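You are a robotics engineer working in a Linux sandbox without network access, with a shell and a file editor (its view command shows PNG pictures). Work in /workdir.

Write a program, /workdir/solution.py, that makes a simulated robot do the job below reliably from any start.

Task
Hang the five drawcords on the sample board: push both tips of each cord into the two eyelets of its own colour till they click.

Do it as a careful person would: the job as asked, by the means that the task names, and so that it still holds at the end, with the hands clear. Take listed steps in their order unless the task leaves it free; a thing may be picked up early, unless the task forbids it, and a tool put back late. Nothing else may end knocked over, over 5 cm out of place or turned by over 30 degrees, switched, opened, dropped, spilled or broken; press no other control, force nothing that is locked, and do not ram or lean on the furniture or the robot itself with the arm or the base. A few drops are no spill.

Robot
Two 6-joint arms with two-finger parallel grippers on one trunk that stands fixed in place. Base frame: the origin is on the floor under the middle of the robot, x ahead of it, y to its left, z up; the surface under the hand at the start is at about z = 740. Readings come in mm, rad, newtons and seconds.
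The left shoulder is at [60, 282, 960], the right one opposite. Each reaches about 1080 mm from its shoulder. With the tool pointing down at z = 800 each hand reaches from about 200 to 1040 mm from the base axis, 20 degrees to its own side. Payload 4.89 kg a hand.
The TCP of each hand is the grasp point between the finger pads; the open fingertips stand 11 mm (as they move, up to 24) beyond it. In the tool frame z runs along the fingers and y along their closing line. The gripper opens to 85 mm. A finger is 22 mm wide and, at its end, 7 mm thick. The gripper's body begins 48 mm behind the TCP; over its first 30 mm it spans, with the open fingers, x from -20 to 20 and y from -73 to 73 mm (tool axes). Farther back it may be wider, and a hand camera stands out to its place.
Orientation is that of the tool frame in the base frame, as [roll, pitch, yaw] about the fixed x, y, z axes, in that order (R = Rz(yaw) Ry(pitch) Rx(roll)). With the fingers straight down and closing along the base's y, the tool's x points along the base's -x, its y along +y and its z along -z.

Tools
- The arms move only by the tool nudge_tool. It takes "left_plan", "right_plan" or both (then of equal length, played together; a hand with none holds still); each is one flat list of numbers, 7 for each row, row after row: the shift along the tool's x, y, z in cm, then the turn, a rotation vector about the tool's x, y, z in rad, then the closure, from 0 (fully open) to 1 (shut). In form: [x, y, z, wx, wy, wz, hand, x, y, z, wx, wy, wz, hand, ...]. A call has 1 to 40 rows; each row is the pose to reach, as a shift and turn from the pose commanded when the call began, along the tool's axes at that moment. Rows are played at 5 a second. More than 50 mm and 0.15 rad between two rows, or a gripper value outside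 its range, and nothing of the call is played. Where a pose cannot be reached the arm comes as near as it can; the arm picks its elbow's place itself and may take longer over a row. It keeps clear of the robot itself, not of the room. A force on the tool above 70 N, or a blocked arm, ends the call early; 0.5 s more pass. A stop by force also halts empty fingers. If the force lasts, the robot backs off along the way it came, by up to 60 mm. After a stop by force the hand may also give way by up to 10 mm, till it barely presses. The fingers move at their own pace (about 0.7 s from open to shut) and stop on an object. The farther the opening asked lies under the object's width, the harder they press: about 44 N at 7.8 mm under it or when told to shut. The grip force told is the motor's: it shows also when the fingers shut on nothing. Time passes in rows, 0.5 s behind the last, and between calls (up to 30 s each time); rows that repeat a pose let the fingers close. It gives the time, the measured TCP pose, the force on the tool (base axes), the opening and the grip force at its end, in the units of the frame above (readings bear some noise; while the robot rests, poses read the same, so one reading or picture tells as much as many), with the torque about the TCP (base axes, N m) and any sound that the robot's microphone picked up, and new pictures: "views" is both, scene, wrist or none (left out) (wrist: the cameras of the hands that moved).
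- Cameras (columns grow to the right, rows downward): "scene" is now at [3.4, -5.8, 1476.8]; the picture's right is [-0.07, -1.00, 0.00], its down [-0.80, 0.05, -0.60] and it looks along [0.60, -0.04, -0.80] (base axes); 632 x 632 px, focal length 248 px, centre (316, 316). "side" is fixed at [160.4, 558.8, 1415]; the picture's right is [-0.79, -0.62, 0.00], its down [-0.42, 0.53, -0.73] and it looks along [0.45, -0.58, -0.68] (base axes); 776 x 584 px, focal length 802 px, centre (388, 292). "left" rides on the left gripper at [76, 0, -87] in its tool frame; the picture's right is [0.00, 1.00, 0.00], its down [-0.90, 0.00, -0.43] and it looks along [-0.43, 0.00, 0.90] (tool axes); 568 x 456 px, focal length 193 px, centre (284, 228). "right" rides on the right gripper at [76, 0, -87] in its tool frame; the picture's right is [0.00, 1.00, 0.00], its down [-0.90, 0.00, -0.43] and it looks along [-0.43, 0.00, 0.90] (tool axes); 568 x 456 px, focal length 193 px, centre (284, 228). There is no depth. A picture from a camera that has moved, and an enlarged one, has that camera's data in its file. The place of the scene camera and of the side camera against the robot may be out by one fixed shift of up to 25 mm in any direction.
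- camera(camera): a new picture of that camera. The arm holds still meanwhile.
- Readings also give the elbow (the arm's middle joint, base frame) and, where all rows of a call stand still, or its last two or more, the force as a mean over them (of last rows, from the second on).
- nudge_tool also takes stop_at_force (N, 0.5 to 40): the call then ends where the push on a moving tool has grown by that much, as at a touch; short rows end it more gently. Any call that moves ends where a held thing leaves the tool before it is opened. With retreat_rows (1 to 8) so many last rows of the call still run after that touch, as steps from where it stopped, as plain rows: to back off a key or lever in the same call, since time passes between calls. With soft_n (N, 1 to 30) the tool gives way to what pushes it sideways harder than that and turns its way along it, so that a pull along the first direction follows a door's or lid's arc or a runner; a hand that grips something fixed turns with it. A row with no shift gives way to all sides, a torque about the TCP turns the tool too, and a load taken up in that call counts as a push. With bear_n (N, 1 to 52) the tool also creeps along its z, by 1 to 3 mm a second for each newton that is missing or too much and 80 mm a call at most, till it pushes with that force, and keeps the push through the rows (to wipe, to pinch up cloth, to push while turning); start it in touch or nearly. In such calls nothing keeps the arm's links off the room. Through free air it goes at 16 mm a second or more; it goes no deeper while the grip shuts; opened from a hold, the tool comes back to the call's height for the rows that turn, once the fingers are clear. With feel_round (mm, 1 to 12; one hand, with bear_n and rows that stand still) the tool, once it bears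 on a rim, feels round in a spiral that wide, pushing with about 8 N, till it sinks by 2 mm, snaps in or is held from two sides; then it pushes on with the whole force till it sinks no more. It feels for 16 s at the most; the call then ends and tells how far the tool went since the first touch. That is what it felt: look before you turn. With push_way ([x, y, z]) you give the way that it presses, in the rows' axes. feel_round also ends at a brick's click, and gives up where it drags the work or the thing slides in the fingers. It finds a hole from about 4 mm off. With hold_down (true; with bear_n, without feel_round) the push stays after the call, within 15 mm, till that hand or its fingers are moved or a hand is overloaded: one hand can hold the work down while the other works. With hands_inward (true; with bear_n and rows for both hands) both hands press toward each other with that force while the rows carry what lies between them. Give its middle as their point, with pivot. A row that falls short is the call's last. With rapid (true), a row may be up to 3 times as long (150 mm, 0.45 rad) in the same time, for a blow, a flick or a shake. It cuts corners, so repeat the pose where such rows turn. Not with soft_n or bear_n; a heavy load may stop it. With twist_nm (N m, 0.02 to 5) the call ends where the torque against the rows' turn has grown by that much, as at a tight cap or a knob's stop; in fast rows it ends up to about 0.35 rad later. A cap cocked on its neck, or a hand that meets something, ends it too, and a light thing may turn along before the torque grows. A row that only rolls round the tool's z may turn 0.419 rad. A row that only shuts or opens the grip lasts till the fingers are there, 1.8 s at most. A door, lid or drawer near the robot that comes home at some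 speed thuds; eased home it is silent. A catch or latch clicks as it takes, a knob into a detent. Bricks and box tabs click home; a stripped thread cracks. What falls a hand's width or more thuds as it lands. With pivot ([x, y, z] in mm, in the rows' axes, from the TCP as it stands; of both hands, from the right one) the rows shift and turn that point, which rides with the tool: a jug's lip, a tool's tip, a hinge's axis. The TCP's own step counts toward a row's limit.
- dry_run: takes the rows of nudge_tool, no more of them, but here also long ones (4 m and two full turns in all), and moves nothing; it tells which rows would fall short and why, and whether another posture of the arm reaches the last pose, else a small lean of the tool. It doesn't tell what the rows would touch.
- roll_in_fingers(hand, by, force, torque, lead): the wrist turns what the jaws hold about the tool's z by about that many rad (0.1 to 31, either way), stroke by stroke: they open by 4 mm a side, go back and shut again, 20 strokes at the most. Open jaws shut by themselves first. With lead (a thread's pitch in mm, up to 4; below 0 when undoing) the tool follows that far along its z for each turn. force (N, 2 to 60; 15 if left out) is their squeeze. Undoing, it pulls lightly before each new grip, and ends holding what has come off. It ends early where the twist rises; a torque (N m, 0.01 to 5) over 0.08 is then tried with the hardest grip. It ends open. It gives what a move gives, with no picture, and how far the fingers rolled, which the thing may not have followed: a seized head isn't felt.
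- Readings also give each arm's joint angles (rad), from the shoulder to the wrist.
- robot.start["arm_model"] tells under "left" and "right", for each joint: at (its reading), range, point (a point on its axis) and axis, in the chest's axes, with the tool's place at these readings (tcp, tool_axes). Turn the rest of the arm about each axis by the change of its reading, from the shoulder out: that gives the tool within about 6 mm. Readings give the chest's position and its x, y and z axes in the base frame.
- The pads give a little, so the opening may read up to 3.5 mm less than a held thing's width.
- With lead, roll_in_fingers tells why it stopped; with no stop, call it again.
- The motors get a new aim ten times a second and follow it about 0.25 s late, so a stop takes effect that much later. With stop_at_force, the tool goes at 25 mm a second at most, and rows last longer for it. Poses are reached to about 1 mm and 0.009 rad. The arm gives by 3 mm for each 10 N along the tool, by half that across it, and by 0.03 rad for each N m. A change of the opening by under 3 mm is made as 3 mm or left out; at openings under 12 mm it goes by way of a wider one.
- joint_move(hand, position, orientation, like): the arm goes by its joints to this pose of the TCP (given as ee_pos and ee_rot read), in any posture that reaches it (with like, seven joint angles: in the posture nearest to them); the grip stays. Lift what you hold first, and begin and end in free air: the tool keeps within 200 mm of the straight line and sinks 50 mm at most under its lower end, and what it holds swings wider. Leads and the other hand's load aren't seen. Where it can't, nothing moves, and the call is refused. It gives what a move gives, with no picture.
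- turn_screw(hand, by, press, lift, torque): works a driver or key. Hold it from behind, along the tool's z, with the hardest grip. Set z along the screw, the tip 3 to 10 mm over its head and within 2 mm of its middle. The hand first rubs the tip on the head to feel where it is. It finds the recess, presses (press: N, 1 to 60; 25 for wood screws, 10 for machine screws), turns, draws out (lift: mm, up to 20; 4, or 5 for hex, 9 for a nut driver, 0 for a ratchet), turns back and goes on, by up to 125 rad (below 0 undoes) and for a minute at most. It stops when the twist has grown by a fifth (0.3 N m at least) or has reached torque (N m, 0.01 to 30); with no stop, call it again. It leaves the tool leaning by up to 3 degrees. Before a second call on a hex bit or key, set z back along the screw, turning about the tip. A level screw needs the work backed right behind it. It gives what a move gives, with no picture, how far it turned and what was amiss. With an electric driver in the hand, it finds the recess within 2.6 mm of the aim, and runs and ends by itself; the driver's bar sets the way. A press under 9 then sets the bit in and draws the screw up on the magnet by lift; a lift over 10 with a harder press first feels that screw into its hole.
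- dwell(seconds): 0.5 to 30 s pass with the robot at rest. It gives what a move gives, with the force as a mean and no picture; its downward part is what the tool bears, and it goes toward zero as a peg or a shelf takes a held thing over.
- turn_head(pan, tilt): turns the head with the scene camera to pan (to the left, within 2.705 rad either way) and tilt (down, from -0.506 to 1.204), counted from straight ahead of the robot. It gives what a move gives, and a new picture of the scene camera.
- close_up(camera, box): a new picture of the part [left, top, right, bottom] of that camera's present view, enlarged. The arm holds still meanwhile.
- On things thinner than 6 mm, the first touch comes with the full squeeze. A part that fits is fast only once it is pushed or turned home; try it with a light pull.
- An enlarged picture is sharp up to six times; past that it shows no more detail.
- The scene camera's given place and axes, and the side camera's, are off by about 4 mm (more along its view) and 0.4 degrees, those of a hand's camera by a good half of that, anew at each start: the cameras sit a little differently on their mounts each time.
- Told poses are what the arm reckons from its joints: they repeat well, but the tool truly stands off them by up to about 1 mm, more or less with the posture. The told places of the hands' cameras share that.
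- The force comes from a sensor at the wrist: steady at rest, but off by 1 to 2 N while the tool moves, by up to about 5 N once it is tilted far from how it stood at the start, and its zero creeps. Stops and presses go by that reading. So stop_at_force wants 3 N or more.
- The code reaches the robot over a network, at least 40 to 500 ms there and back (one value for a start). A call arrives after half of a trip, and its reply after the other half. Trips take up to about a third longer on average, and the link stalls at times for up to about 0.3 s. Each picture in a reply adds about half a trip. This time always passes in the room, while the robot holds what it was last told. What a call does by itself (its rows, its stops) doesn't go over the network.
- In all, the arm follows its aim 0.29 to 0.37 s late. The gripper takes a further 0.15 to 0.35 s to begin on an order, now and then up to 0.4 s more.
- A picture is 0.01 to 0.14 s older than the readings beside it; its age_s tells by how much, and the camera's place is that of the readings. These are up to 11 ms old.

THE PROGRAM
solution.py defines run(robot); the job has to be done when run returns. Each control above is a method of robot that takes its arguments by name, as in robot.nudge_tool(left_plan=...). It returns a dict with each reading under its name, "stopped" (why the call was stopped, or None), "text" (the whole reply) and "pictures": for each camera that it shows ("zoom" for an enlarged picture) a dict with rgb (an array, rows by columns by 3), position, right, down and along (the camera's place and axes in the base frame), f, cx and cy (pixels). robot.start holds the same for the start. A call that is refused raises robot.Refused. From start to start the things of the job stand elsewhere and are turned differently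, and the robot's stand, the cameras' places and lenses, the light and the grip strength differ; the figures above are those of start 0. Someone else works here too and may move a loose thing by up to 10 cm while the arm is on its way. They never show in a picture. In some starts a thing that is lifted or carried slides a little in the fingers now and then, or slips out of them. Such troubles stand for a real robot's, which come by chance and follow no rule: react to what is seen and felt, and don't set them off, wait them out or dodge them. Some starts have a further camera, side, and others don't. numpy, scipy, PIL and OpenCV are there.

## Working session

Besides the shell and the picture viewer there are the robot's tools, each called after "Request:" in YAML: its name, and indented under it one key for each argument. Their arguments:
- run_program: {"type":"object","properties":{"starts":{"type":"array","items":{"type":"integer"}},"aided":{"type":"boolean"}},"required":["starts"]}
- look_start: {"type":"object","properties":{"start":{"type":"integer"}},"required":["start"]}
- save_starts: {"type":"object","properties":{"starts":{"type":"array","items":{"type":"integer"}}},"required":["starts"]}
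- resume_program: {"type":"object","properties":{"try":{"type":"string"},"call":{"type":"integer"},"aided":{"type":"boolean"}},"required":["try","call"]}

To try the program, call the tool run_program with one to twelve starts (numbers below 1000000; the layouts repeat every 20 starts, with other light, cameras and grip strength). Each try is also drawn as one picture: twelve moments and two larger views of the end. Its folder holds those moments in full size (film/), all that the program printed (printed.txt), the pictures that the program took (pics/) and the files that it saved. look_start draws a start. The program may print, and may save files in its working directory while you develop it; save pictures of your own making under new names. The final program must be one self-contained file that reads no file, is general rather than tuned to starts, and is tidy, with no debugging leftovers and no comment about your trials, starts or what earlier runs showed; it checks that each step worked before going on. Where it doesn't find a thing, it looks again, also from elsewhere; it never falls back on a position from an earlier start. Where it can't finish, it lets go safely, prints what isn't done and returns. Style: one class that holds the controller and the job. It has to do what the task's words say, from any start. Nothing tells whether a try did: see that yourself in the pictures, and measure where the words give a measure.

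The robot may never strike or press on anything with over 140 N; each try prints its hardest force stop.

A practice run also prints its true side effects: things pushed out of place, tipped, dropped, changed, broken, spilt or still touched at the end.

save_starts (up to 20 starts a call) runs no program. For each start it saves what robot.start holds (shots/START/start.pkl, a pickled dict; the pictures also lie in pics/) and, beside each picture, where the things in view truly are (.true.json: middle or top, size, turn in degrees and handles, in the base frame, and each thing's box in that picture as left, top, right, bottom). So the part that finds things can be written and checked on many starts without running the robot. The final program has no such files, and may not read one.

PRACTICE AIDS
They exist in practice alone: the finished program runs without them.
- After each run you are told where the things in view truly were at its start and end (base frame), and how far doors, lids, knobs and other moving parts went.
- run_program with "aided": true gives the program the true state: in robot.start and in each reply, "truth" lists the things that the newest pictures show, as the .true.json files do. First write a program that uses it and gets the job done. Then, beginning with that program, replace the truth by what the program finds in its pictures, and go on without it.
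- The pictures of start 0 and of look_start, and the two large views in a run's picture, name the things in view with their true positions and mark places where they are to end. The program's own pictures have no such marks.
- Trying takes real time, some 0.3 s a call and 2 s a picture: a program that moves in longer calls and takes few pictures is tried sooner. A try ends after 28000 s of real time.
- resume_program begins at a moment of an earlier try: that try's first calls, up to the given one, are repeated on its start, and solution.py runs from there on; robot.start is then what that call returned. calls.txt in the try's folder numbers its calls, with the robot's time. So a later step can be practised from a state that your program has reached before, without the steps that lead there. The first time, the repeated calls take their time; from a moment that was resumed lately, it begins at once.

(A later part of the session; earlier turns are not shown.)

```bash
cd /workdir && ls && wc -l hanger.py dev.py && sed -n 1,330p hanger.py
```

```text
__pycache__
brief.sh
build.sh
closeups.py
data.py
dev.py
ed.py
exp.py
hanger.py
mont.py
off.py
pics
runs
shots
show.sh
solution.py
solution_v1.py
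start0
t1.py
t2.py
t3.py
t4.py
t5.py
tv.py
util.py
view
vis.py
xlib.py
  902 hanger.py
   68 dev.py
  970 total
"""Hang the five drawcords on the sample board.

The robot maps the table with its hand cameras, does one step and maps it again. A step either lays a cord
aside, or plugs a cord's first tip and leaves the second one lying in front of it, or plugs that second tip.

Lengths are in mm and angles in rad. A spot is (x, y, yaw) on the table, a pose is (x, y, z, yaw, pitch, roll)
counted from fingers straight down, and a table map is an array with one cell for each square millimetre.
"""
from types import SimpleNamespace

import cv2
import numpy as np
from scipy import ndimage
from scipy.optimize import least_squares
from scipy.spatial.transform import Rotation

COLOURS = ("red", "yellow", "blue", "white", "black")
RED, YELLOW, BLUE, WHITE, BLACK, BARE, OTHER, UNSEEN = range(8)

TABLE_Z = 740.0
MAP_ORIGIN, MAP_SHAPE = np.array([150.0, -550.0]), (950, 1100)
TIP_RADIUS, PIN_LENGTH = 6.0, 16.0
EYELET_PITCH, EYELET_HEIGHT = 40.0, 52.0
EYELETS = np.array([[0.0, (4.5 - k) * EYELET_PITCH, EYELET_HEIGHT] for k in range(10)])
BOARD_LENGTH, BOARD_DEPTH, BOARD_HEIGHT = 418.0, 25.0, 86.0
LOW, BULKY, TALL = 12.0, 60.0, 300.0  # heights assumed for cords, for other things, and for walls and stands
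LOOP_LENGTH, LOOP_WIDTH = 165.0, 90.0  # the strip that a hung cord takes before its eyelets
FREE_TIP = np.array([-175.0, -115.0])  # where the bend in a half-hung cord puts its free tip, from the left eyelet
DRAW_PATH = np.array([[-100.0, -15.0], [-310.0, -150.0]])  # the way along which a curled cord is drawn straight

SIDES = {"left": 1, "right": -1}
ARM_AXIS, ARM_OFFSET, ARM_SPAN = np.array([60.0, 420.0]), 134.0, 803.0
WRIST_AHEAD, WRIST_LEVEL, WRIST_RANGE = 100.0, 718.0, 2.98
DOWN = np.diag([-1.0, 1.0, -1.0])
FINGER_SIDE, FINGER_PAD, FINGER_END = 11.0, 1.5, 8.0
FINGER_LENGTH = 24.0  # from the TCP to the ends of nearly shut fingers
CLEAR_OF_FINGERS = 0.04  # the slope in a hand's picture below which the fingers may show
AJAR, LOOSE, SHUT = 0.75, 0.925, 1.0  # closures: clear of a barrel, loose round the cord, gripping
HOLD_BACK = 14.0  # from the front of a barrel to where it is gripped
SLANT = 1.4  # run over drop when a cord is laid down: enough to keep it drawn out
HOVER_Z, CARRY_Z, SURVEY_Z = 880.0, 1090.0, 1120.0
MAX_STEPS = 70


def partner(hand):
    return "left" if hand == "right" else "right"


def turn(yaw):
    """Rotation by yaw about the vertical."""
    return Rotation.from_euler("z", yaw).as_matrix()


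def lattice(*axes):
    """All combinations of the given coordinates, as an array of points."""
    return np.stack(np.meshgrid(*axes, indexing="ij"), axis=-1).astype(float)


def patch(along, across, step=1.0):
    """Points that fill a rectangle given by its two (low, high) ranges."""
    return lattice(*(np.arange(low, high + 0.01, step) for low, high in (along, across))).reshape(-1, 2)


def placed(spot, local):
    """Base-frame places of points given in the level frame of a spot (x, y, yaw); heights count from the table."""
    local = np.asarray(local, float)
    size = local.shape[-1]
    return local @ turn(spot[2])[:size, :size].T + (spot[0], spot[1], TABLE_Z)[:size]


def disc(radius):
    return cv2.getStructuringElement(cv2.MORPH_ELLIPSE, (2 * radius + 1,) * 2)


def grown(mask, radius):
    return cv2.dilate(mask.astype(np.uint8), disc(radius)) > 0


def opened(mask, radius):
    return cv2.morphologyEx(mask.astype(np.uint8), cv2.MORPH_OPEN, disc(radius)) > 0


def sample(grid, places):
    """A table map's values at base-frame places."""
    cells = np.rint(places[..., :2] - MAP_ORIGIN).astype(int)
    return grid[cells[..., 0].clip(0, MAP_SHAPE[0] - 1), cells[..., 1].clip(0, MAP_SHAPE[1] - 1)]


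def outline(corners):
    """A table map that is true within the hull of the given places."""
    cells = np.rint(corners[..., 1::-1] - MAP_ORIGIN[::-1]).astype(np.int32).reshape(-1, 2)
    return cv2.fillConvexPoly(np.zeros(MAP_SHAPE, np.uint8), cv2.convexHull(cells), 1) > 0


def project(view, points):
    """Pixel (column, row) of base-frame points."""
    local = (points - view.position) @ view.axes
    return view.centre + view.f * local[..., :2] / np.maximum(local[..., 2:], 1.0)


def rectify(view, image, points):
    """The image's values at a 2-D lattice of base-frame points; NaN outside the picture."""
    pixels = project(view, points).astype(np.float32)
    return cv2.remap(image, pixels[..., 0], pixels[..., 1], cv2.INTER_LINEAR, borderValue=(np.nan,) * 3)


def tints_of(rgb):
    """Log brightness, log red/green and log blue/green of each pixel, relative to the wood around it."""
    log = np.log(cv2.GaussianBlur(rgb.astype(np.float32), (0, 0), 0.7) + 4.0)
    tints = np.dstack([log[..., 1], log[..., 0] - log[..., 1], log[..., 2] - log[..., 1]])
    brown = (abs(tints[..., 1] - 0.38) < 0.2) & (abs(tints[..., 2] + 0.36) < 0.24)
    overall = np.median(tints[brown] if brown.any() else tints.reshape(-1, 3), axis=0)
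    wood = overall
    for _ in range(3):
        weight = (abs(tints - wood) < (0.7, 0.1, 0.1)).all(axis=-1)[..., None].astype(np.float32)
        wood = ((cv2.blur(tints * weight, (61, 61)) + 0.02 * overall)
                / (cv2.blur(weight, (61, 61))[..., None] + 0.02))
    return tints - wood


def classify(tints):
    """A colour, BARE, OTHER or UNSEEN for each tint."""
    light, red, blue = np.moveaxis(tints, -1, 0)
    cool = blue - red
    return np.select(
        [np.isnan(light), (blue < -0.25) & (light > 0.0), red > 0.17, cool > 0.95,
         (cool > 0.3) & (blue > 0.14) & (light > 0.4), (cool > 0.27) & (light <= 0.4), light > 0.6],
        [UNSEEN, YELLOW, RED, BLUE, WHITE, BLACK, OTHER], BARE).astype(np.uint8)


def steepest(places, slope):
    """Where a slope peaks, to a fraction of a step."""
    peak = int(np.argmax(slope))
    near = slice(max(peak - 6, 0), peak + 7)
    return np.average(places[near], weights=np.maximum(slope[near] - 0.4 * slope[peak], 0.0) + 1e-9)


def mount_error(view, tcp, axes, opening):
    """How far a hand camera truly sits from its told place (tool axes), from the open fingers' grey sides."""
    image = np.log(view.rgb.astype(np.float32) + 4.0)
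    edge = opening / 2 + FINGER_PAD
    across, along = edge + np.arange(-8.0, 8.0, 0.1), FINGER_END + np.arange(-9.0, 9.0, 0.1)
    middle = np.arange(-12.0, -4.0, 0.5)

    def brightness(y, z):
        return rectify(view, image, tcp + lattice([FINGER_SIDE], y, z)[0] @ axes.T).mean(axis=-1)

    sides, ends = [], []
    for sign in (1, -1):
        rim, side, link = (np.nan_to_num(brightness(sign * (across + shift), middle).mean(axis=1))
                           for shift in (0.0, 2.5, 6.5))
        inner = steepest(across, ndimage.gaussian_filter1d(rim, 2.5, order=1) * (side - link).clip(0.0))
        contrast = (brightness(sign * (inner + np.arange(0.5, 2.0, 0.2)), along).mean(axis=0)
                    - brightness(sign * (inner - np.arange(0.4, 1.0, 0.2)), along).mean(axis=0))
        sides.append(sign * inner)
        ends.append(steepest(along, -ndimage.gaussian_filter1d(contrast.clip(0.0), 3.0, order=1)))
    if abs(ends[0] - ends[1]) > 2.5:
        return None
    told = (view.position - tcp) @ axes
    seen = np.array([FINGER_SIDE, np.mean(sides), np.mean(ends)])
    scale = 2 * edge / (sides[0] - sides[1])
    return np.array([FINGER_SIDE, 0.0, FINGER_END]) + scale * (told - seen) - told


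def find_panels(view):
    """The board's rough spot and its colours from left to right, or None where the view shows no such row."""
    labels = classify(view.tints).astype(np.float32)
    marks = np.vstack([lattice([0.0], [-30, 0, 30], [42, 58]).reshape(-1, 3),
                       lattice([5.0, 20.0], [-32, 32], [BOARD_HEIGHT]).reshape(-1, 3)])
    marks = marks + lattice([0.0], np.arange(2, -3, -1) * 2 * EYELET_PITCH, [0.0]).reshape(5, 1, 3)
    places = patch((450, 950), (-250, 250), 5.0)
    best, found = 2.8, None
    for yaw in np.radians(np.arange(-24, 25, 4)):
        points = np.pad(places, ((0, 0), (0, 1)))[:, None] + placed((0, 0, yaw), marks.reshape(-1, 3))
        pixels = project(view, points).astype(np.float32)
        seen = cv2.remap(labels, pixels[..., 0], pixels[..., 1], cv2.INTER_NEAREST, borderValue=UNSEEN)
        shares = np.stack([(seen.reshape(len(places), 5, -1) == colour).mean(axis=2) for colour in range(5)], axis=2)
        order = shares.argmax(axis=2)
        scores = shares.max(axis=2).sum(axis=1) * (np.sort(order, axis=1) == range(5)).all(axis=1)
        index = int(scores.argmax())
        if scores[index] > best:
            best, found = scores[index], (np.append(places[index], yaw), order[index].tolist())
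    return found


def fit_eyelets(view, board):
    """The board's spot that puts its ten eyelets where the view shows dark holes in metal rings, or None."""
    image = np.log(view.rgb.astype(np.float32) + 4.0)
    radius = np.linalg.norm(lattice(*[np.arange(-7.0, 7.1, 0.5)] * 2), axis=-1)
    ring = ((radius > 3.0) & (radius < 5.5)).astype(np.float32)
    hole = (radius < 2.0).astype(np.float32)
    for window in (16.0, 4.0):
        offsets = lattice([0.0], *[np.arange(-window - 7, window + 7.1, 0.5)] * 2)[0]
        pixels = []
        for eyelet in EYELETS:
            points = placed(board, eyelet + offsets)
            seen = np.nan_to_num(rectify(view, image, points).min(axis=-1))
            mean = cv2.filter2D(seen, -1, ring / ring.sum())
            spread = np.sqrt(np.abs(cv2.filter2D(seen ** 2, -1, ring / ring.sum()) - mean ** 2))
            match = (mean - spread - cv2.filter2D(seen, -1, hole / hole.sum()))[14:-14, 14:-14]
            pixels.append(project(view, points[14:-14, 14:-14].reshape(-1, 3)[match.argmax()]))
        fit = least_squares(lambda s: (project(view, placed(s[:3], EYELETS + (0, 0, s[3]))) - pixels).ravel(),
                            np.append(board, 0.0), loss="cauchy", x_scale=(1, 1, 0.005, 1))
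        board = fit.x[:3]
    agreeing = np.linalg.norm(fit.fun.reshape(-1, 2), axis=1) < 2.0
    return board if agreeing.sum() >= 8 and abs(fit.x[3]) < 5.0 else None


def table_edge(view, board):
    """Where the table ends before the board: the first sharp line that runs across the view."""
    along = np.arange(-600.0, -300.0)
    tints = rectify(view, view.tints, placed(board, lattice(along, np.arange(-300.0, 300.0, 3.0), [0.0])[:, :, 0]))
    change = np.linalg.norm(tints[6:] - tints[:-6], axis=-1)
    sharp = (change > 0.2).sum(axis=1) > 0.45 * np.maximum(np.isfinite(change).sum(axis=1), 60)
    return along[3:-3][sharp].max() if sharp.any() else along[0]


def table_labels(view, board):
    """A table map of what the view shows at the tips' height, with the board and what it hides left unseen."""
    level = TABLE_Z + TIP_RADIUS
    tints = rectify(view, view.tints, lattice(*(low + np.arange(size) for low, size in zip(MAP_ORIGIN, MAP_SHAPE)),
                                              [level])[:, :, 0])
    labels = classify(tints)
    neutral = (labels == WHITE) | (labels == BLACK)
    neutral_near_blue = neutral & grown(labels == BLUE, 1)
    neutral &= ~neutral_near_blue
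    light = cv2.GaussianBlur(np.where(neutral, tints[..., 0] - 0.33, 0.0), (0, 0), 1.5)
    labels[neutral] = np.where(light[neutral] > 0.0, WHITE, BLACK)
    labels[neutral_near_blue] = BLUE
    corners = placed(board, lattice([-2.0, BOARD_DEPTH + 5], [-BOARD_LENGTH / 2 - 3, BOARD_LENGTH / 2 + 3],
                                    [0.0, BOARD_HEIGHT + 4]).reshape(-1, 3)) - view.position
    labels[outline(view.position + corners * (level - view.position[2]) / corners[:, 2:])] = UNSEEN
    return labels


def find_tips(mask):
    """Up to two spots (x, y, yaw) of the fronts of the tip barrels in one cord's mask, best first."""
    parts = ((1.0, patch((-19, -1), (-4, 4), 2.0)), (0.3, patch((-24, -21), (-2, 2), 2.0)),
             (-0.3, patch((-19, -1), (8, 10), 2.0)), (-0.3, patch((-19, -1), (-10, -8), 2.0)),
             (-0.2, patch((1, 3), (4, 6))), (-0.2, patch((1, 3), (-6, -4))),
             (-0.1, patch((-28, -25), (5, 7))), (-0.1, patch((-28, -25), (-7, -5))),
             (-0.15, patch((19, 29), (-3, 3), 2.0)), (0.3, patch((-2, -1), (-5, 5))))
    shape = np.vstack([points for _, points in parts]) + (10.0, 0.0)
    weights = np.concatenate([np.full(len(points), weight / len(points)) for weight, points in parts])
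    tail = lattice(np.arange(-19.0, -35.0, -3.0), np.linspace(-1, 1, 13))
    tail[..., 1] *= 0.5 * -tail[..., 0] - 7.0
    middles = np.argwhere(cv2.erode(mask.astype(np.uint8), disc(4))) + MAP_ORIGIN
    if not len(middles):
        return []
    yaws = np.radians(np.arange(-180, 180, 4))
    scores = np.stack([sample(mask, middles[:, None] + placed((0, 0, yaw), shape)) @ weights
                       + 0.4 * sample(mask, middles[:, None, None] + placed((0, 0, yaw), tail)).any(axis=2).mean(axis=1)
                       for yaw in yaws], axis=1)
    tips = []
    while len(tips) < 2 and scores.max() > 1.6:
        middle, yaw = np.unravel_index(scores.argmax(), scores.shape)
        near = np.linalg.norm(middles - middles[middle], axis=1)
        good = (scores - scores.max() + 0.06).clip(0.0) * (near < 4)[:, None] * (np.cos(yaws - yaws[yaw]) > 0.9)
        heading = np.angle(good.sum(axis=0) @ np.exp(1j * yaws))
        front = good.sum(axis=1) @ middles / good.sum() + placed((0, 0, heading), (10.0, 0.0))
        tips.append(np.append(front, heading))
        scores[(abs((middles - middles[middle]) @ turn(heading)[:2, :2]) < (18, 8)).all(axis=1)] = 0.0
    return tips


def heading(hand, place):
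    """The tool's yaw at which the wrist stands in the middle of its range."""
    x, y = place[:2] - ARM_AXIS * (1, SIDES[hand])
    return np.arctan2(y, x) + SIDES[hand] * np.arcsin(ARM_OFFSET / np.hypot(x, y))


def wrist_yaw(hand, spot):
    """The yaw nearest to the spot's that the wrist can take there."""
    middle = heading(hand, spot)
    return middle + np.clip((spot[2] - middle + np.pi) % (2 * np.pi) - np.pi, -WRIST_RANGE, WRIST_RANGE)


def longest_reach(z):
    """How far from its first axis an arm holds the tool upright at this height."""
    return np.hypot(np.sqrt(ARM_SPAN ** 2 - (z - WRIST_LEVEL) ** 2) + WRIST_AHEAD, ARM_OFFSET)


def reaches(hand, places):
    """Whether the hand can work at these places, clear of the resting hand and of the walls."""
    x, y = places[..., 0], places[..., 1] * SIDES[hand]
    radius = np.hypot(x - ARM_AXIS[0], y - ARM_AXIS[1])
    return (radius > 330.0) & (radius < longest_reach(TABLE_Z + BULKY)) & (y > -140.0) & (y < 340.0)


def upright(hand, place, z, yaw):
    """The pose with the fingers straight down over a place, or as near to it as the arm's length and wrist allow."""
    axis = ARM_AXIS * (1, SIDES[hand])
    arm = place[:2] - axis
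    place = axis + arm * min(1.0, longest_reach(z) / np.linalg.norm(arm))
    middle = heading(hand, place)
    return np.array([*place, z, np.clip(yaw, middle - WRIST_RANGE, middle + WRIST_RANGE), 0.0, 0.0])


def tool_axes(pose):
    return Rotation.from_euler("ZYX", pose[3:]).as_matrix() @ DOWN


def hand_fits(heights, spots, thickness):
    """For each spot, whether the hand can come down round something this thick without meeting anything."""
    inner = thickness / 2 + 3.0
    parts = ((patch((-7, 13), (inner, 19), 2.0), 0.0), (patch((-7, 13), (-19, -inner), 2.0), 0.0),
             (patch((-16, 16), (-44, 44), 4.0), LOW), (patch((-24, 24), (-68, 68), 4.0), BULKY),
             (patch((-104, 48), (-48, 48), 8.0), BOARD_HEIGHT), (patch((-32, 32), (-80, 80), 8.0), BOARD_HEIGHT))
    points = np.vstack([points for points, _ in parts])
    room = np.concatenate([np.full(len(points), height) for points, height in parts])
    return np.array([(sample(heights, placed(spot, points)) > room).sum() <= 1 for spot in spots], bool)


def find_cord(mask):
    """The most cord-like group of cells in one colour's mask, or None."""
    count, groups = cv2.connectedComponents(grown(mask, 10).astype(np.uint8))
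    thick = np.bincount(groups[opened(mask, 4)], minlength=count)
    thin = np.bincount(groups[mask], minlength=count) - thick
    scores = (thin + 2 * np.minimum(thick, 600)) * (thin > 0.5 * thick) * (thin > 300)
    return mask & (groups == scores.argmax()) if scores.any() else None


def is_curled(cord):
    """Whether the cord turns sharply aside behind one of its tips."""
    return any(not sample(cord, placed(tip, patch((-58, -52), (-16, 16)))).any() for tip in find_tips(cord))


def pinch_spots(cord):
    """Spots along a cord's bare stretches, those farthest from its tips first."""
    barrels = opened(cord, 4)
```

```bash
cd /workdir && sed -n 330,900p hanger.py
```

```text
    barrels = opened(cord, 4)
    depth = cv2.GaussianBlur(cord.astype(np.float32), (0, 0), 1.5)
    places = np.argwhere((depth > 0.6) & ~grown(barrels, 14))[::3] + MAP_ORIGIN
    yaws = np.radians(np.arange(0, 180, 10))
    line = patch((-11, 11), (0, 0))
    along = np.stack([sample(depth, places[:, None] + placed((0, 0, yaw), line)).mean(axis=1) for yaw in yaws], axis=1)
    if not len(places):
        return np.zeros((0, 3))
    merit = 60.0 * along.max(axis=1)
    if barrels.any():
        merit += sample(ndimage.distance_transform_edt(~barrels), places).clip(0.0, 125.0)
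    order = [index for index in np.argsort(-merit) if along[index].max() > 0.5]
    return np.column_stack([places, yaws[along.argmax(axis=1)]])[order]


class CordHanger:
    """Drives the two arms and hangs the cords. A step that goes wrong raises RuntimeError."""

    def __init__(self, robot):
        self.robot = robot
        self.readings = robot.start
        self.closure = dict.fromkeys(SIDES, 0.0)
        self.mount = {hand: np.zeros(3) for hand in SIDES}
        self.lens = {hand: self.lens_of(hand, robot.start["pictures"][hand]) for hand in SIDES}
        self.snapped = False
        self.board = None
        self.edge = None  # where the table ends, in the board's frame
        self.order = []  # the colours along the board, from left to right
        self.labels = np.full(MAP_SHAPE, UNSEEN, np.uint8)
        self.heights = np.zeros(MAP_SHAPE)
        self.cords = {}  # the cells of each cord that is not hung yet
        self.filled = set()  # the eyelets with a tip in them, as last seen
        self.clicked = set()  # those whose tip was heard to go home
        self.curled = set()  # the cords that have to be drawn straight
        self.grip_z = TABLE_Z + FINGER_LENGTH  # the TCP's height when the held thing lay on the table
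        self.refuge = None  # the spot where a held tip is to be put back if its step fails
        self.misses = []  # the spots where a grasp failed
        self.target = None  # the colour that is being hung
        self.last_laid = None  # the colour that was last laid aside

    # Motion

    def pose(self, hand):
        position = np.array(self.readings[hand + "_ee_pos"])
        angles = Rotation.from_matrix(self.axes(hand) @ DOWN).as_euler("ZYX")
        middle = heading(hand, position)
        return np.array([*position, middle + (angles[0] - middle + np.pi) % (2 * np.pi) - np.pi, *angles[1:]])

    def axes(self, hand):
        return Rotation.from_euler("xyz", self.readings[hand + "_ee_rot"]).as_matrix()

    def opening(self, hand):
        return self.readings[hand + "_gripper_width"]

    def holds(self, hand):
        return self.closure[hand] == SHUT and self.opening(hand) > 1.5

    def heard(self, sound):
        return any(line.startswith("heard") and sound in line for line in self.readings["text"].splitlines())

    def play(self, rows, **options):
        """Play up to 40 poses for each hand in one call."""
        plans = {}
        for hand, poses in rows.items():
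            position, axes = self.pose(hand)[:3], self.axes(hand)
            plans[hand + "_plan"] = [
                float(value) for pose in poses for value in (
                    *((pose[:3] - position) @ axes / 10.0),
                    *Rotation.from_matrix(axes.T @ tool_axes(pose)).as_rotvec(), self.closure[hand])]
        self.readings = self.robot.nudge_tool(**plans, **options)
        self.snapped |= self.heard("snap")
        if self.heard("pop") and self.target is not None:
            self.clicked -= set(self.eyelets_of(self.target))

    def rows_through(self, hand, path, step):
        rows = [self.pose(hand)]
        for pose in path:
            change = pose - rows[-1]
            count = int(max(np.linalg.norm(change[:3]) / step, np.linalg.norm(change[3:]) / 0.12)) + 1
            rows += list(np.linspace(rows[-1], pose, count + 1)[1:])
        return rows[1:]

    def move(self, paths, step=40.0):
        """Take the hands together through their lists of poses, at most step mm a row."""
        rows = {hand: self.rows_through(hand, path, step) for hand, path in paths.items() if path}
        length = max(map(len, rows.values()), default=0)
        rows = {hand: poses + poses[-1:] * (length - len(poses)) for hand, poses in rows.items()}
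        for first in range(0, length, 40):
            part = {hand: poses[first:first + 40] for hand, poses in rows.items()}
            self.play(part)
            if self.readings["stopped"]:
                raise RuntimeError(f"a move was stopped: {self.readings['stopped']}")
            if any(np.linalg.norm(self.pose(hand)[:3] - poses[-1][:3]) > 12.0 for hand, poses in part.items()):
                raise RuntimeError("a hand fell short of where it was sent")

    def feel(self, hand, pose, force, step=3.0):
        """Go slowly toward a pose; true if a touch ended the move."""
        self.play({hand: self.rows_through(hand, [pose], step)[:40]}, stop_at_force=force)
        return bool(self.readings["stopped"])

    def set_fingers(self, hand, closure):
        self.closure[hand] = closure
        self.play({hand: [self.pose(hand)]})

    def rise(self, hand, z):
        """The way straight up to a height."""
        pose = self.pose(hand)
        levels = np.linspace(pose[2], z, max(int(np.ceil((z - pose[2] - 3.0) / 80.0)), 0) + 1)[1:]
        return [upright(hand, pose, level, pose[3]) for level in levels]

    def rest(self, hand):
        """The way to where a hand waits while the other works."""
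        return self.rise(hand, HOVER_Z) + [np.array([470.0, 330.0 * SIDES[hand], SURVEY_Z, 0.0, 0.0, 0.0])]

    # Seeing

    def lens_of(self, hand, picture):
        """A hand camera's full view in the tool frame."""
        axes = self.axes(hand)
        return SimpleNamespace(
            position=(np.array(picture["position"]) - self.readings[hand + "_ee_pos"]) @ axes,
            axes=axes.T @ np.column_stack([picture[name] for name in ("right", "down", "along")]),
            f=picture["f"], centre=np.array([picture["cx"], picture["cy"]]), size=picture["rgb"].shape[1::-1])

    def look(self, hand, points, with_fingers=False):
        """A hand camera's view, enlarged to take in the given points."""
        lens, axes = self.lens[hand], self.axes(hand)
        pixels = project(lens, (points.reshape(-1, 3) - self.pose(hand)[:3]) @ axes)
        bottom = lens.size[1] if with_fingers else lens.centre[1] + CLEAR_OF_FINGERS * lens.f
        pixels = pixels.clip(0, (lens.size[0], bottom))
        box = [int(value) for value in (*pixels.min(axis=0), *pixels.max(axis=0))]
        picture = self.robot.close_up(camera=hand, box=box)["pictures"]["zoom"]
        view = SimpleNamespace(
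            rgb=picture["rgb"], tints=tints_of(picture["rgb"]), position=picture["position"] + axes @ self.mount[hand],
            axes=np.column_stack([picture[name] for name in ("right", "down", "along")]),
            f=picture["f"], centre=np.array([picture["cx"], picture["cy"]]) - 0.5)
        view.tints[max(int(view.centre[1] + CLEAR_OF_FINGERS * view.f), 0):] = np.nan
        return view

    def calibrate(self, hand):
        """Find where the hand's camera truly sits, from the open fingers."""
        for _ in range(4):
            tcp, axes = self.pose(hand)[:3], self.axes(hand)
            view = self.look(hand, tcp + lattice([FINGER_SIDE], [-56, 56], [-18, 22]) @ axes.T, with_fingers=True)
            error = mount_error(view, tcp, axes, self.opening(hand))
            if error is not None:
                self.mount[hand] = error
                return
            self.move({hand: [self.pose(hand) - (30.0, 0, 0, 0, 0, 0)]})

    def locate_board(self):
        """Find the board from high up, then measure it by its eyelets from near by."""
        for hand, x, y in (("right", 500, -20), ("left", 500, 60), ("right", 440, -120), ("left", 600, 0)):
            self.move({other: self.rest(other) for other in SIDES})
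            self.move({hand: [np.array([x, y, 1060.0, 0.0, -0.45, 0.0])]})
            found = find_panels(self.look(hand, lattice([520, 950], [-380, 380], [TABLE_Z, TABLE_Z + BOARD_HEIGHT])))
            if found is None:
                continue
            rough, self.order = found
            self.move({hand: [np.array([*placed(rough, (-140.0, 0.0, 170.0)), rough[2], -0.65, 0.0])]})
            view = self.look(hand, placed(rough, lattice([0.0], [-230, 230], [0.0, BOARD_HEIGHT])))
            self.board = fit_eyelets(view, rough)
            if self.board is not None:
                return True
        return False

    def map_area(self, hand, along, across):
        """Look at a rectangle given in the board's frame and enter it in the table map."""
        view = self.look(hand, placed(self.board, lattice(along, across, [0.0, EYELET_HEIGHT])))
        self.enter(view, outline(placed(self.board, lattice(along, across))))
        return view

    def enter(self, view, area):
        labels = table_labels(view, self.board)
        fresh = (labels != UNSEEN) & (area | (self.labels == UNSEEN))
        self.labels[fresh] = labels[fresh]

    def stand_over(self, along, lean):
        self.move({hand: self.rise(hand, HOVER_Z) + [
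            np.array([*placed(self.board, (along, 170.0 * side)), SURVEY_Z, self.board[2], -lean, 0.0])]
            for hand, side in SIDES.items()})

    def survey(self):
        """Map the table before the board, and behind it too if a cord is missing, and see which eyelets are filled."""
        self.labels[:] = UNSEEN
        self.filled = set()
        self.stand_over(-140.0, -0.25)
        views = [self.map_area(hand, (-510, -230), (0, 380 * side)) for hand, side in SIDES.items()]
        if self.edge is None:
            self.edge = max(table_edge(view, self.board) for view in views)
        self.stand_over(-140.0, 0.1)
        for hand, side in SIDES.items():
            view = self.map_area(hand, (-230, 50), (0, 380 * side))
            self.filled |= {k for k in range(len(EYELETS)) if EYELETS[k, 1] * side > 0 and self.shows_tip(view, k)}
        self.clicked &= self.filled
        self.read_map()
        if any(colour not in self.cords or not find_tips(self.cords[colour]) for colour in self.pending()):
            self.stand_over(-20.0, 0.35)
            for hand, side in SIDES.items():
                self.map_area(hand, (20, 320), (0, 340 * side))
            self.read_map()

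    def shows_tip(self, view, eyelet):
        barrel = lattice(np.arange(-20.0, -9.0), np.arange(-3.0, 4.0), [0.0])[:, :, 0]
        labels = classify(rectify(view, view.tints, placed(self.board, EYELETS[eyelet] + barrel)))
        return (labels == self.order[eyelet // 2]).mean() > 0.5

    def read_map(self):
        """Work out from the table map where the loose cords lie and how high things stand."""
        self.labels[self.strip((-900, self.edge), (-900, 900))] = UNSEEN
        taken = (self.labels != BARE) & (self.labels != UNSEEN)
        bulky = grown(opened(~opened(~taken, 1), 13), 7)
        self.heights = np.where(opened(taken, 1), LOW, 0.0)
        self.heights[bulky] = BULKY
        wide = opened(bulky | (self.labels == UNSEEN), 35)
        self.heights[bulky & wide & self.strip((BOARD_DEPTH + 40, 900), (-900, 900))] = TALL
        for eyelet in self.filled:
            self.heights[self.strip((-70, 0), EYELETS[eyelet, 1] + (-TIP_RADIUS, TIP_RADIUS))] = BULKY
        self.heights[self.strip((0, BOARD_DEPTH), (-BOARD_LENGTH / 2, BOARD_LENGTH / 2))] = BOARD_HEIGHT
        cords = {colour: find_cord((self.labels == colour) & ~bulky) for colour in self.pending()}
        self.cords = {colour: cord for colour, cord in cords.items() if cord is not None}

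    # Planning

    def strip(self, along, across):
        """A table map of a rectangle given in the board's frame."""
        return outline(placed(self.board, lattice(along, across)))

    def eyelets_of(self, colour):
        """The colour's left and right eyelet."""
        return 2 * self.order.index(colour), 2 * self.order.index(colour) + 1

    def pending(self):
        return [colour for colour in self.order if not self.clicked.issuperset(self.eyelets_of(colour))]

    def lane(self, colour):
        """A table map of where the colour's cord will hang."""
        middle = EYELETS[list(self.eyelets_of(colour)), 1].mean()
        return self.strip((-LOOP_LENGTH, 0), (middle - LOOP_WIDTH / 2, middle + LOOP_WIDTH / 2))

    def room(self, colour):
        """A table map of what hanging the colour takes: its lane, and the place where its free tip comes down."""
        eyelet = EYELETS[self.eyelets_of(colour)[0], :2]
        ends = DRAW_PATH if colour in self.curled else FREE_TIP[None]
        return self.lane(colour) | outline(placed(self.board, eyelet + ends + lattice([-50, 50], [-45, 50], [0])[..., :2]))

    def hands_for(self, colour):
        """The hands that reach the colour's eyelets, the nearer one first."""
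        eyelets = placed(self.board, EYELETS[list(self.eyelets_of(colour))])
        hands = sorted(SIDES, key=lambda hand: -SIDES[hand] * eyelets[:, 1].mean())
        return [hand for hand in hands if reaches(hand, eyelets).all()] or hands[:1]

    def grasps(self, colour, hand, by_tip):
        """The spots where the hand can take a cord by a tip, or else by its bare length, best first."""
        cord = self.cords.get(colour)
        if cord is None:
            return []
        if by_tip:
            spots = [np.append(placed(tip, (-HOLD_BACK - 2.0, 0.0)), tip[2]) for tip in find_tips(cord)]
        else:
            spots = [spot + (0, 0, flip) for spot in pinch_spots(cord)
                     for flip in ((0, np.pi) if np.cos(spot[2]) > 0 else (np.pi, 0))]
        spots = [np.append(spot[:2], wrist_yaw(hand, spot)) for spot in spots if reaches(hand, spot)
                 and sum(np.linalg.norm(spot[:2] - miss[:2]) < 10.0 for miss in self.misses) < 2]
        fits = hand_fits(self.heights, spots, 2 * TIP_RADIUS if by_tip else 8.0)
        return [spot for spot, fit in zip(spots, fits) if fit]

    def tip_grasps(self, colour):
        """Each (hand, spot) that takes one of the cord's tips and can bring it to its eyelet."""
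        return [(hand, spot) for hand in self.hands_for(colour) for spot in self.grasps(colour, hand, True)]

    def lies_under(self, colour):
        """The cords that seem to lie across this one: it shows in pieces and they touch it."""
        cord = self.cords[colour]
        _, pieces = cv2.connectedComponents(cord.astype(np.uint8))
        if (np.bincount(pieces[cord]) > 100).sum() < 2:
            return set()
        near = grown(cord, 2)
        return {other for other, cells in self.cords.items() if other != colour and (cells & near).sum() > 10}

    def in_the_way(self, colour):
        """The loose cords that lie in a colour's room or across its cord, the uppermost first."""
        room = self.room(colour)
        others = {other for other, cells in self.cords.items() if other != colour and (cells & room).sum() > 40}
< truncated 100 characters >))

    def bends_right(self, colour, spot):
        """Whether the cord lies to the right of this tip, as it does for the tip that belongs on the left."""
        middle = np.argwhere(self.cords[colour]).mean(axis=0) + MAP_ORIGIN
        return (middle - spot[:2]) @ turn(spot[2])[:2, 1] < 0.0

    def parking_spot(self, colour, hand):
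        """The cost and the best place to lay a cord aside: the spot of its middle, with the yaw toward its tips."""
        pending = self.pending()
        cost = 6.0 * grown((self.heights > 0) & ~grown(self.cords[colour], 3), 10)
        cost += 100.0 * (grown((self.heights > LOW) | (self.labels == UNSEEN), 25) | self.strip((-70, 900), (-900, 900)))
        for other in self.order:
            if other not in pending:
                cost += 30.0 * grown(self.lane(other), 15)
            elif pending.index(other) < pending.index(colour):
                cost += (40.0 if other == self.target else 3.0) * grown(self.room(other), 10)
        places = placed(self.board, patch((-460, -80), (-340, 340), 15.0))
        places = places[reaches(hand, places)]
        shape = np.vstack([patch((-10, 50), (-60, 60), 10.0), patch((60, 170), (-95, 95), 10.0)])
        options = []
        for yaw in self.board[2] + np.radians(np.arange(0, 360, 30)):
            left_tips = places + placed((0, 0, yaw), (130, 70))
            total = (sample(cost, places[:, None] + placed((0, 0, yaw), shape)).mean(axis=1)
                     + 0.3 * sample(cost, places[:, None] + placed((0, 0, yaw), shape + (50, 0))).mean(axis=1)
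                     + 5.0 * ~np.any([reaches(owner, left_tips) for owner in self.hands_for(colour)], axis=0)
                     + 50.0 * ~reaches(hand, places + placed((0, 0, yaw), (SLANT * 170, 0)))
                     + 0.1 * (1.0 - np.cos(yaw - self.board[2])))
            options.append((total.min(), np.append(places[total.argmin()], yaw)))
        return min(options, key=lambda option: option[0])

    # Handling

    def aim(self, hand, colour, spot, by_tip):
        """Hover over a spot and look from near by, till the hand stands over a place where it can take the cord."""
        self.move({partner(hand): self.rest(partner(hand)),
                   hand: [upright(hand, spot, z, spot[2]) for z in (HOVER_Z + 100.0, HOVER_Z)]})
        for _ in range(3):
            window = placed(spot, lattice([-90, 40], [-75, 75], [0.0]))
            area = outline(window)
            self.enter(self.look(hand, window), area)
            self.read_map()
            self.cords[colour] = np.where(area, self.labels == colour, self.cords.get(colour, False))
            spots = [seen for seen in self.grasps(colour, hand, by_tip) if sample(area, seen)
                     and np.linalg.norm(seen[:2] - spot[:2]) < 50.0 and abs(seen[2] - spot[2]) < 1.2]
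            if not spots:
                break
            for seen in spots:
                if np.linalg.norm(seen[:2] - spot[:2]) < 12.0 and abs(seen[2] - spot[2]) < 0.3:
                    return seen
            spot = spots[0]
            self.move({hand: [upright(hand, spot, HOVER_Z, spot[2])]})
        raise RuntimeError(f"the {COLOURS[colour]} cord can't be taken where it was seen")

    def pick(self, hand, colour, spot, by_tip):
        """Take a cord at about this spot, by a tip's barrel or else by its bare length."""
        self.closure[hand] = AJAR
        self.misses.append(spot)
        spot, level = self.aim(hand, colour, spot, by_tip), TABLE_Z + FINGER_LENGTH
        self.move({hand: [upright(hand, spot, z, spot[2]) for z in (HOVER_Z - 10.0, level + 20.0)]})
        if not self.feel(hand, upright(hand, spot, level - 6.0, spot[2]), 4.0) or self.pose(hand)[2] > level + 2.5:
            raise RuntimeError("the fingers did not come down on the table")
        self.grip_z = self.pose(hand)[2] + 1.0
        self.move({hand: [upright(hand, spot, self.grip_z, spot[2])]})
        self.set_fingers(hand, SHUT)
        if not (10.0 < self.opening(hand) < 13.5 if by_tip else 1.5 < self.opening(hand) < 6.0):
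            self.set_fingers(hand, AJAR)
            raise RuntimeError(f"the fingers missed the {COLOURS[colour]} cord")
        self.misses.pop()

    def lay(self, hand, end, trail, drop):
        """Lift the held cord clear, then bring it down this far on a slant to a pose, so that it trails out behind."""
        top = upright(hand, end[:2] + placed((0, 0, trail), (SLANT * drop, 0.0)), end[2] + drop, end[3])
        self.move({hand: self.rise(hand, CARRY_Z) + [upright(hand, top, CARRY_Z, top[3]), top]}, step=30.0)
        self.check_hold(hand)
        self.move({hand: [end]}, step=25.0)
        self.check_hold(hand)

    def check_hold(self, hand):
        if not self.holds(hand):
            raise RuntimeError("the cord slipped out of the fingers")

    def let_go(self, hand):
        self.set_fingers(hand, AJAR)
        self.move({hand: self.rise(hand, HOVER_Z)})

    def put_down(self, hand):
        """Set what the hand holds on the table, clear of the board and the hung cords, and let go."""
        pose, spot = self.pose(hand), self.refuge
        if spot is None:
            along, across = (pose[:2] - self.board[:2]) @ turn(self.board[2])[:2, :2]
            spot = np.append(placed(self.board, (min(along, -LOOP_LENGTH - 20.0), across)), pose[3])
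        if pose[2] > self.grip_z + 10.0:
            high = max(pose[2], self.grip_z + 70.0)
            back = placed(self.board, (-max(PIN_LENGTH + 10.0 - self.gap(hand), 0.0), 0.0)) - self.board[:2]
            self.move({hand: [upright(hand, pose[:2] + back, z, pose[3]) for z in (pose[2], high)]
                       + [upright(hand, spot, z, spot[2]) for z in (high, self.grip_z + 25.0)]}, step=20.0)
            self.feel(hand, upright(hand, spot, self.grip_z, spot[2]), 4.0)
        self.let_go(hand)

    def at_eyelet(self, hand, eyelet, gap, above=0.0):
        """The pose that holds a tip in line with an eyelet, with this gap between its barrel and the board."""
        place = placed(self.board, EYELETS[eyelet] - (HOLD_BACK + gap, 0, 0))
        return upright(hand, place, self.grip_z + EYELET_HEIGHT - TIP_RADIUS + above, self.board[2])

    def gap(self, hand):
        """How far the held barrel is from the board."""
        return (self.board[:2] - self.pose(hand)[:2]) @ turn(self.board[2])[:2, 0] - HOLD_BACK

    def plug(self, hand, eyelet):
        """Push the held tip straight into an eyelet till it clicks.

        A pin that misses is felt into the hole. One that then sticks lies aslant in the fingers, the way that
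        it missed, and the hand leans to make up for that.
        """
        hole, ahead = placed(self.board, EYELETS[eyelet]), turn(self.board[2])[:, 0]
        level = self.grip_z - TABLE_Z - TIP_RADIUS
        pin = np.array([-HOLD_BACK - PIN_LENGTH, 0.0, level])  # the pin's end in the tool frame
        lean, spreads = 0.0, [4.0, 9.0]

        def sunk(depth):
            pose = np.array([0.0, 0.0, 0.0, self.board[2], lean, 0.0])
            pose[:3] = hole + depth * ahead - tool_axes(pose) @ pin
            return pose

        def offset():
            return self.pose(hand)[:3] + self.axes(hand) @ pin - hole

        self.snapped = False
        while -0.65 < lean < 0.2:
            self.move({hand: [sunk(-5.0)]}, step=8.0)
            self.feel(hand, sunk(2 * PIN_LENGTH), 22.0)
            if not self.snapped and offset() @ ahead > PIN_LENGTH / 2:
                self.feel(hand, sunk(2 * PIN_LENGTH), 40.0)
            if self.snapped:
                self.clicked.add(eyelet)
                return
            self.check_hold(hand)
            back = self.pose(hand) - np.append((offset() @ ahead + 5.0) * ahead, (0.0, 0.0, 0.0))
            self.move({hand: [back]}, step=8.0)
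            if abs(pin[2] - level) > 1.5:
                lean -= np.sign(pin[2] - level) * (0.1 if lean else 0.16)
            elif spreads:
                self.play({hand: [self.pose(hand)] * 3}, bear_n=8.0, feel_round=spreads.pop(0), push_way=[-1.0, 0.0, 0.0])
                if offset() @ ahead > 0.0:
                    pin -= (offset() - offset() @ ahead * ahead) @ self.axes(hand)
            else:
                break
        raise RuntimeError("the tip did not click into its eyelet")

    def draw_straight(self, hand, eyelet):
        """Let a cord that hangs by one tip run through the fingers up to its other tip, which takes out its curls."""
        self.set_fingers(hand, AJAR)
        self.move({hand: [self.at_eyelet(hand, eyelet, gap, -10.0) for gap in (2.0, 28.0)]}, step=6.0)
        self.set_fingers(hand, LOOSE)
        places = placed(self.board, EYELETS[eyelet, :2] + DRAW_PATH)
        yaw = np.arctan2(*(places[0] - places[1])[::-1])
        for place in places:
            if self.feel(hand, upright(hand, place, self.grip_z, yaw), 5.0, step=7.0):
                break

    def hang_first(self, hand, colour, spot):
        """Plug one tip, with the rest of the cord laid out before the board."""
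        side = 1 if colour in self.curled or self.bends_right(colour, spot) else -1
        eyelet = self.eyelets_of(colour)[0 if side > 0 else 1]
        self.last_laid = None
        self.pick(hand, colour, spot, True)
        self.lay(hand, self.at_eyelet(hand, eyelet, PIN_LENGTH + 12.0), self.board[2] + np.pi + 0.2 * side, 200.0)
        self.plug(hand, eyelet)
        if colour in self.curled:
            self.curled.remove(colour)
            self.draw_straight(hand, eyelet)
        self.let_go(hand)

    def hang_second(self, hand, colour, spot, eyelet):
        """Bring the free tip of a half-hung cord round to the other eyelet and plug it."""
        self.pick(hand, colour, spot, True)
        self.refuge = spot
        start, end = self.pose(hand), self.at_eyelet(hand, eyelet, PIN_LENGTH + 20.0, above=25.0)
        lifted = start + 0.1 * (end - start) + (0.0, 0.0, 50.0, 0.0, 0.0, 0.0)
        self.move({hand: [lifted, end, self.at_eyelet(hand, eyelet, PIN_LENGTH + 12.0)]}, step=25.0)
        self.check_hold(hand)
        self.plug(hand, eyelet)
        self.let_go(hand)

    def unplug(self, hand, eyelet):
        """Draw a tip out of its eyelet and put it on the table."""
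        self.closure[hand] = AJAR
        self.grip_z = TABLE_Z + FINGER_LENGTH + 1.0
        self.move({partner(hand): self.rest(partner(hand)),
                   hand: [self.at_eyelet(hand, eyelet, 1.0, above) for above in (150.0, 35.0)]})
        if self.feel(hand, self.at_eyelet(hand, eyelet, 1.0), 5.0):
            raise RuntimeError("the fingers met something beside the eyelet")
        self.set_fingers(hand, SHUT)
        self.check_hold(hand)
        self.clicked.discard(eyelet)
        self.move({hand: [self.at_eyelet(hand, eyelet, PIN_LENGTH + 10.0)]}, step=4.0)
        self.put_down(hand)

    def lay_aside(self, colour):
        """Pinch a cord near its middle and lay it where it hinders least; false if no hand can take it."""
        options = [(*self.parking_spot(colour, hand), hand, spots[0])
                   for hand in SIDES if (spots := self.grasps(colour, hand, False))]
        if not options:
            return False
        _, goal, hand, spot = min(options, key=lambda option: option[0] - 0.002 * SIDES[option[2]] * option[3][1])
        self.pick(hand, colour, spot, False)
        pinch = self.pose(hand)[[0, 1, 3]]
        yaw = wrist_yaw(hand, goal + (0, 0, np.pi / 2 if self.bends_right(colour, pinch) else -np.pi / 2))
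        self.lay(hand, upright(hand, goal, self.grip_z + 15.0, yaw), goal[2], 170.0)
        self.feel(hand, upright(hand, goal, self.grip_z + 1.0, yaw), 4.0)
        self.let_go(hand)
        self.last_laid = colour
        return True

    # The job

    def finish_cord(self, colour):
        """Go on with a cord that has a tip in an eyelet; one that can't be finished as it lies is drawn out again."""
        left, right = self.eyelets_of(colour)
        hands = self.hands_for(colour)
        loose = [eyelet for eyelet in (left, right) if eyelet in self.filled - self.clicked]
        if loose:
            return self.unplug(hands[0], loose[0])
        done, free = (left, right) if left in self.clicked else (right, left)
        grasps = self.tip_grasps(colour)
        if not grasps:
            return self.unplug(hands[0], done)
        return self.hang_second(grasps[0][0], colour, grasps[0][1], free)

    def begin_cord(self, colour):
        """Make room for a cord, or make its left tip easy to take, or else plug that tip; false if nothing can be done."""
        if is_curled(self.cords[colour]):
            self.curled.add(colour)
        if any(self.lay_aside(other) for other in self.in_the_way(colour)):
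            return True
        grasps = sorted(self.tip_grasps(colour), key=lambda grasp: not self.bends_right(colour, grasp[1]))
        handy = grasps and (self.bends_right(colour, grasps[0][1]) or colour == self.last_laid)
        if not handy and self.lay_aside(colour):
            return True
        if grasps:
            self.hang_first(grasps[0][0], colour, grasps[0][1])
        return bool(grasps)

    def step(self):
        """Do the next thing. Cords are hung from left to right, so that free tips land clear of those that hang."""
        self.refuge = None
        for self.target in self.pending():
            if self.filled & set(self.eyelets_of(self.target)):
                self.finish_cord(self.target)
                return
        for self.target in self.pending():
            if self.target in self.cords and self.begin_cord(self.target):
                return
        self.misses.clear()
        raise RuntimeError("no cord that is left can be taken")

    def free_hands(self):
        """After a setback, leave nothing held and both hands above the work."""
        for hand in SIDES:
            for action in (self.put_down if self.holds(hand) else self.let_go, self.let_go):
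                try:
                    action(hand)
                    break
                except (RuntimeError, self.robot.Refused) as trouble:
                    print(f"While freeing the {hand} hand: {trouble}")

    def run(self):
        self.move({hand: self.rest(hand) for hand in SIDES})
        for hand in SIDES:
            self.calibrate(hand)
        if not self.locate_board():
            print("Not done: the sample board was not found, so no cord is hung.")
            return
        for _ in range(MAX_STEPS):
            try:
                self.survey()
                if not self.pending():
                    print("All five cords are hung.")
                    return
                self.step()
            except (RuntimeError, self.robot.Refused) as trouble:
                print(f"Setback: {trouble}")
                self.free_hands()
        print("Not done: not hung by both tips:", ", ".join(COLOURS[colour] for colour in self.pending()))
```

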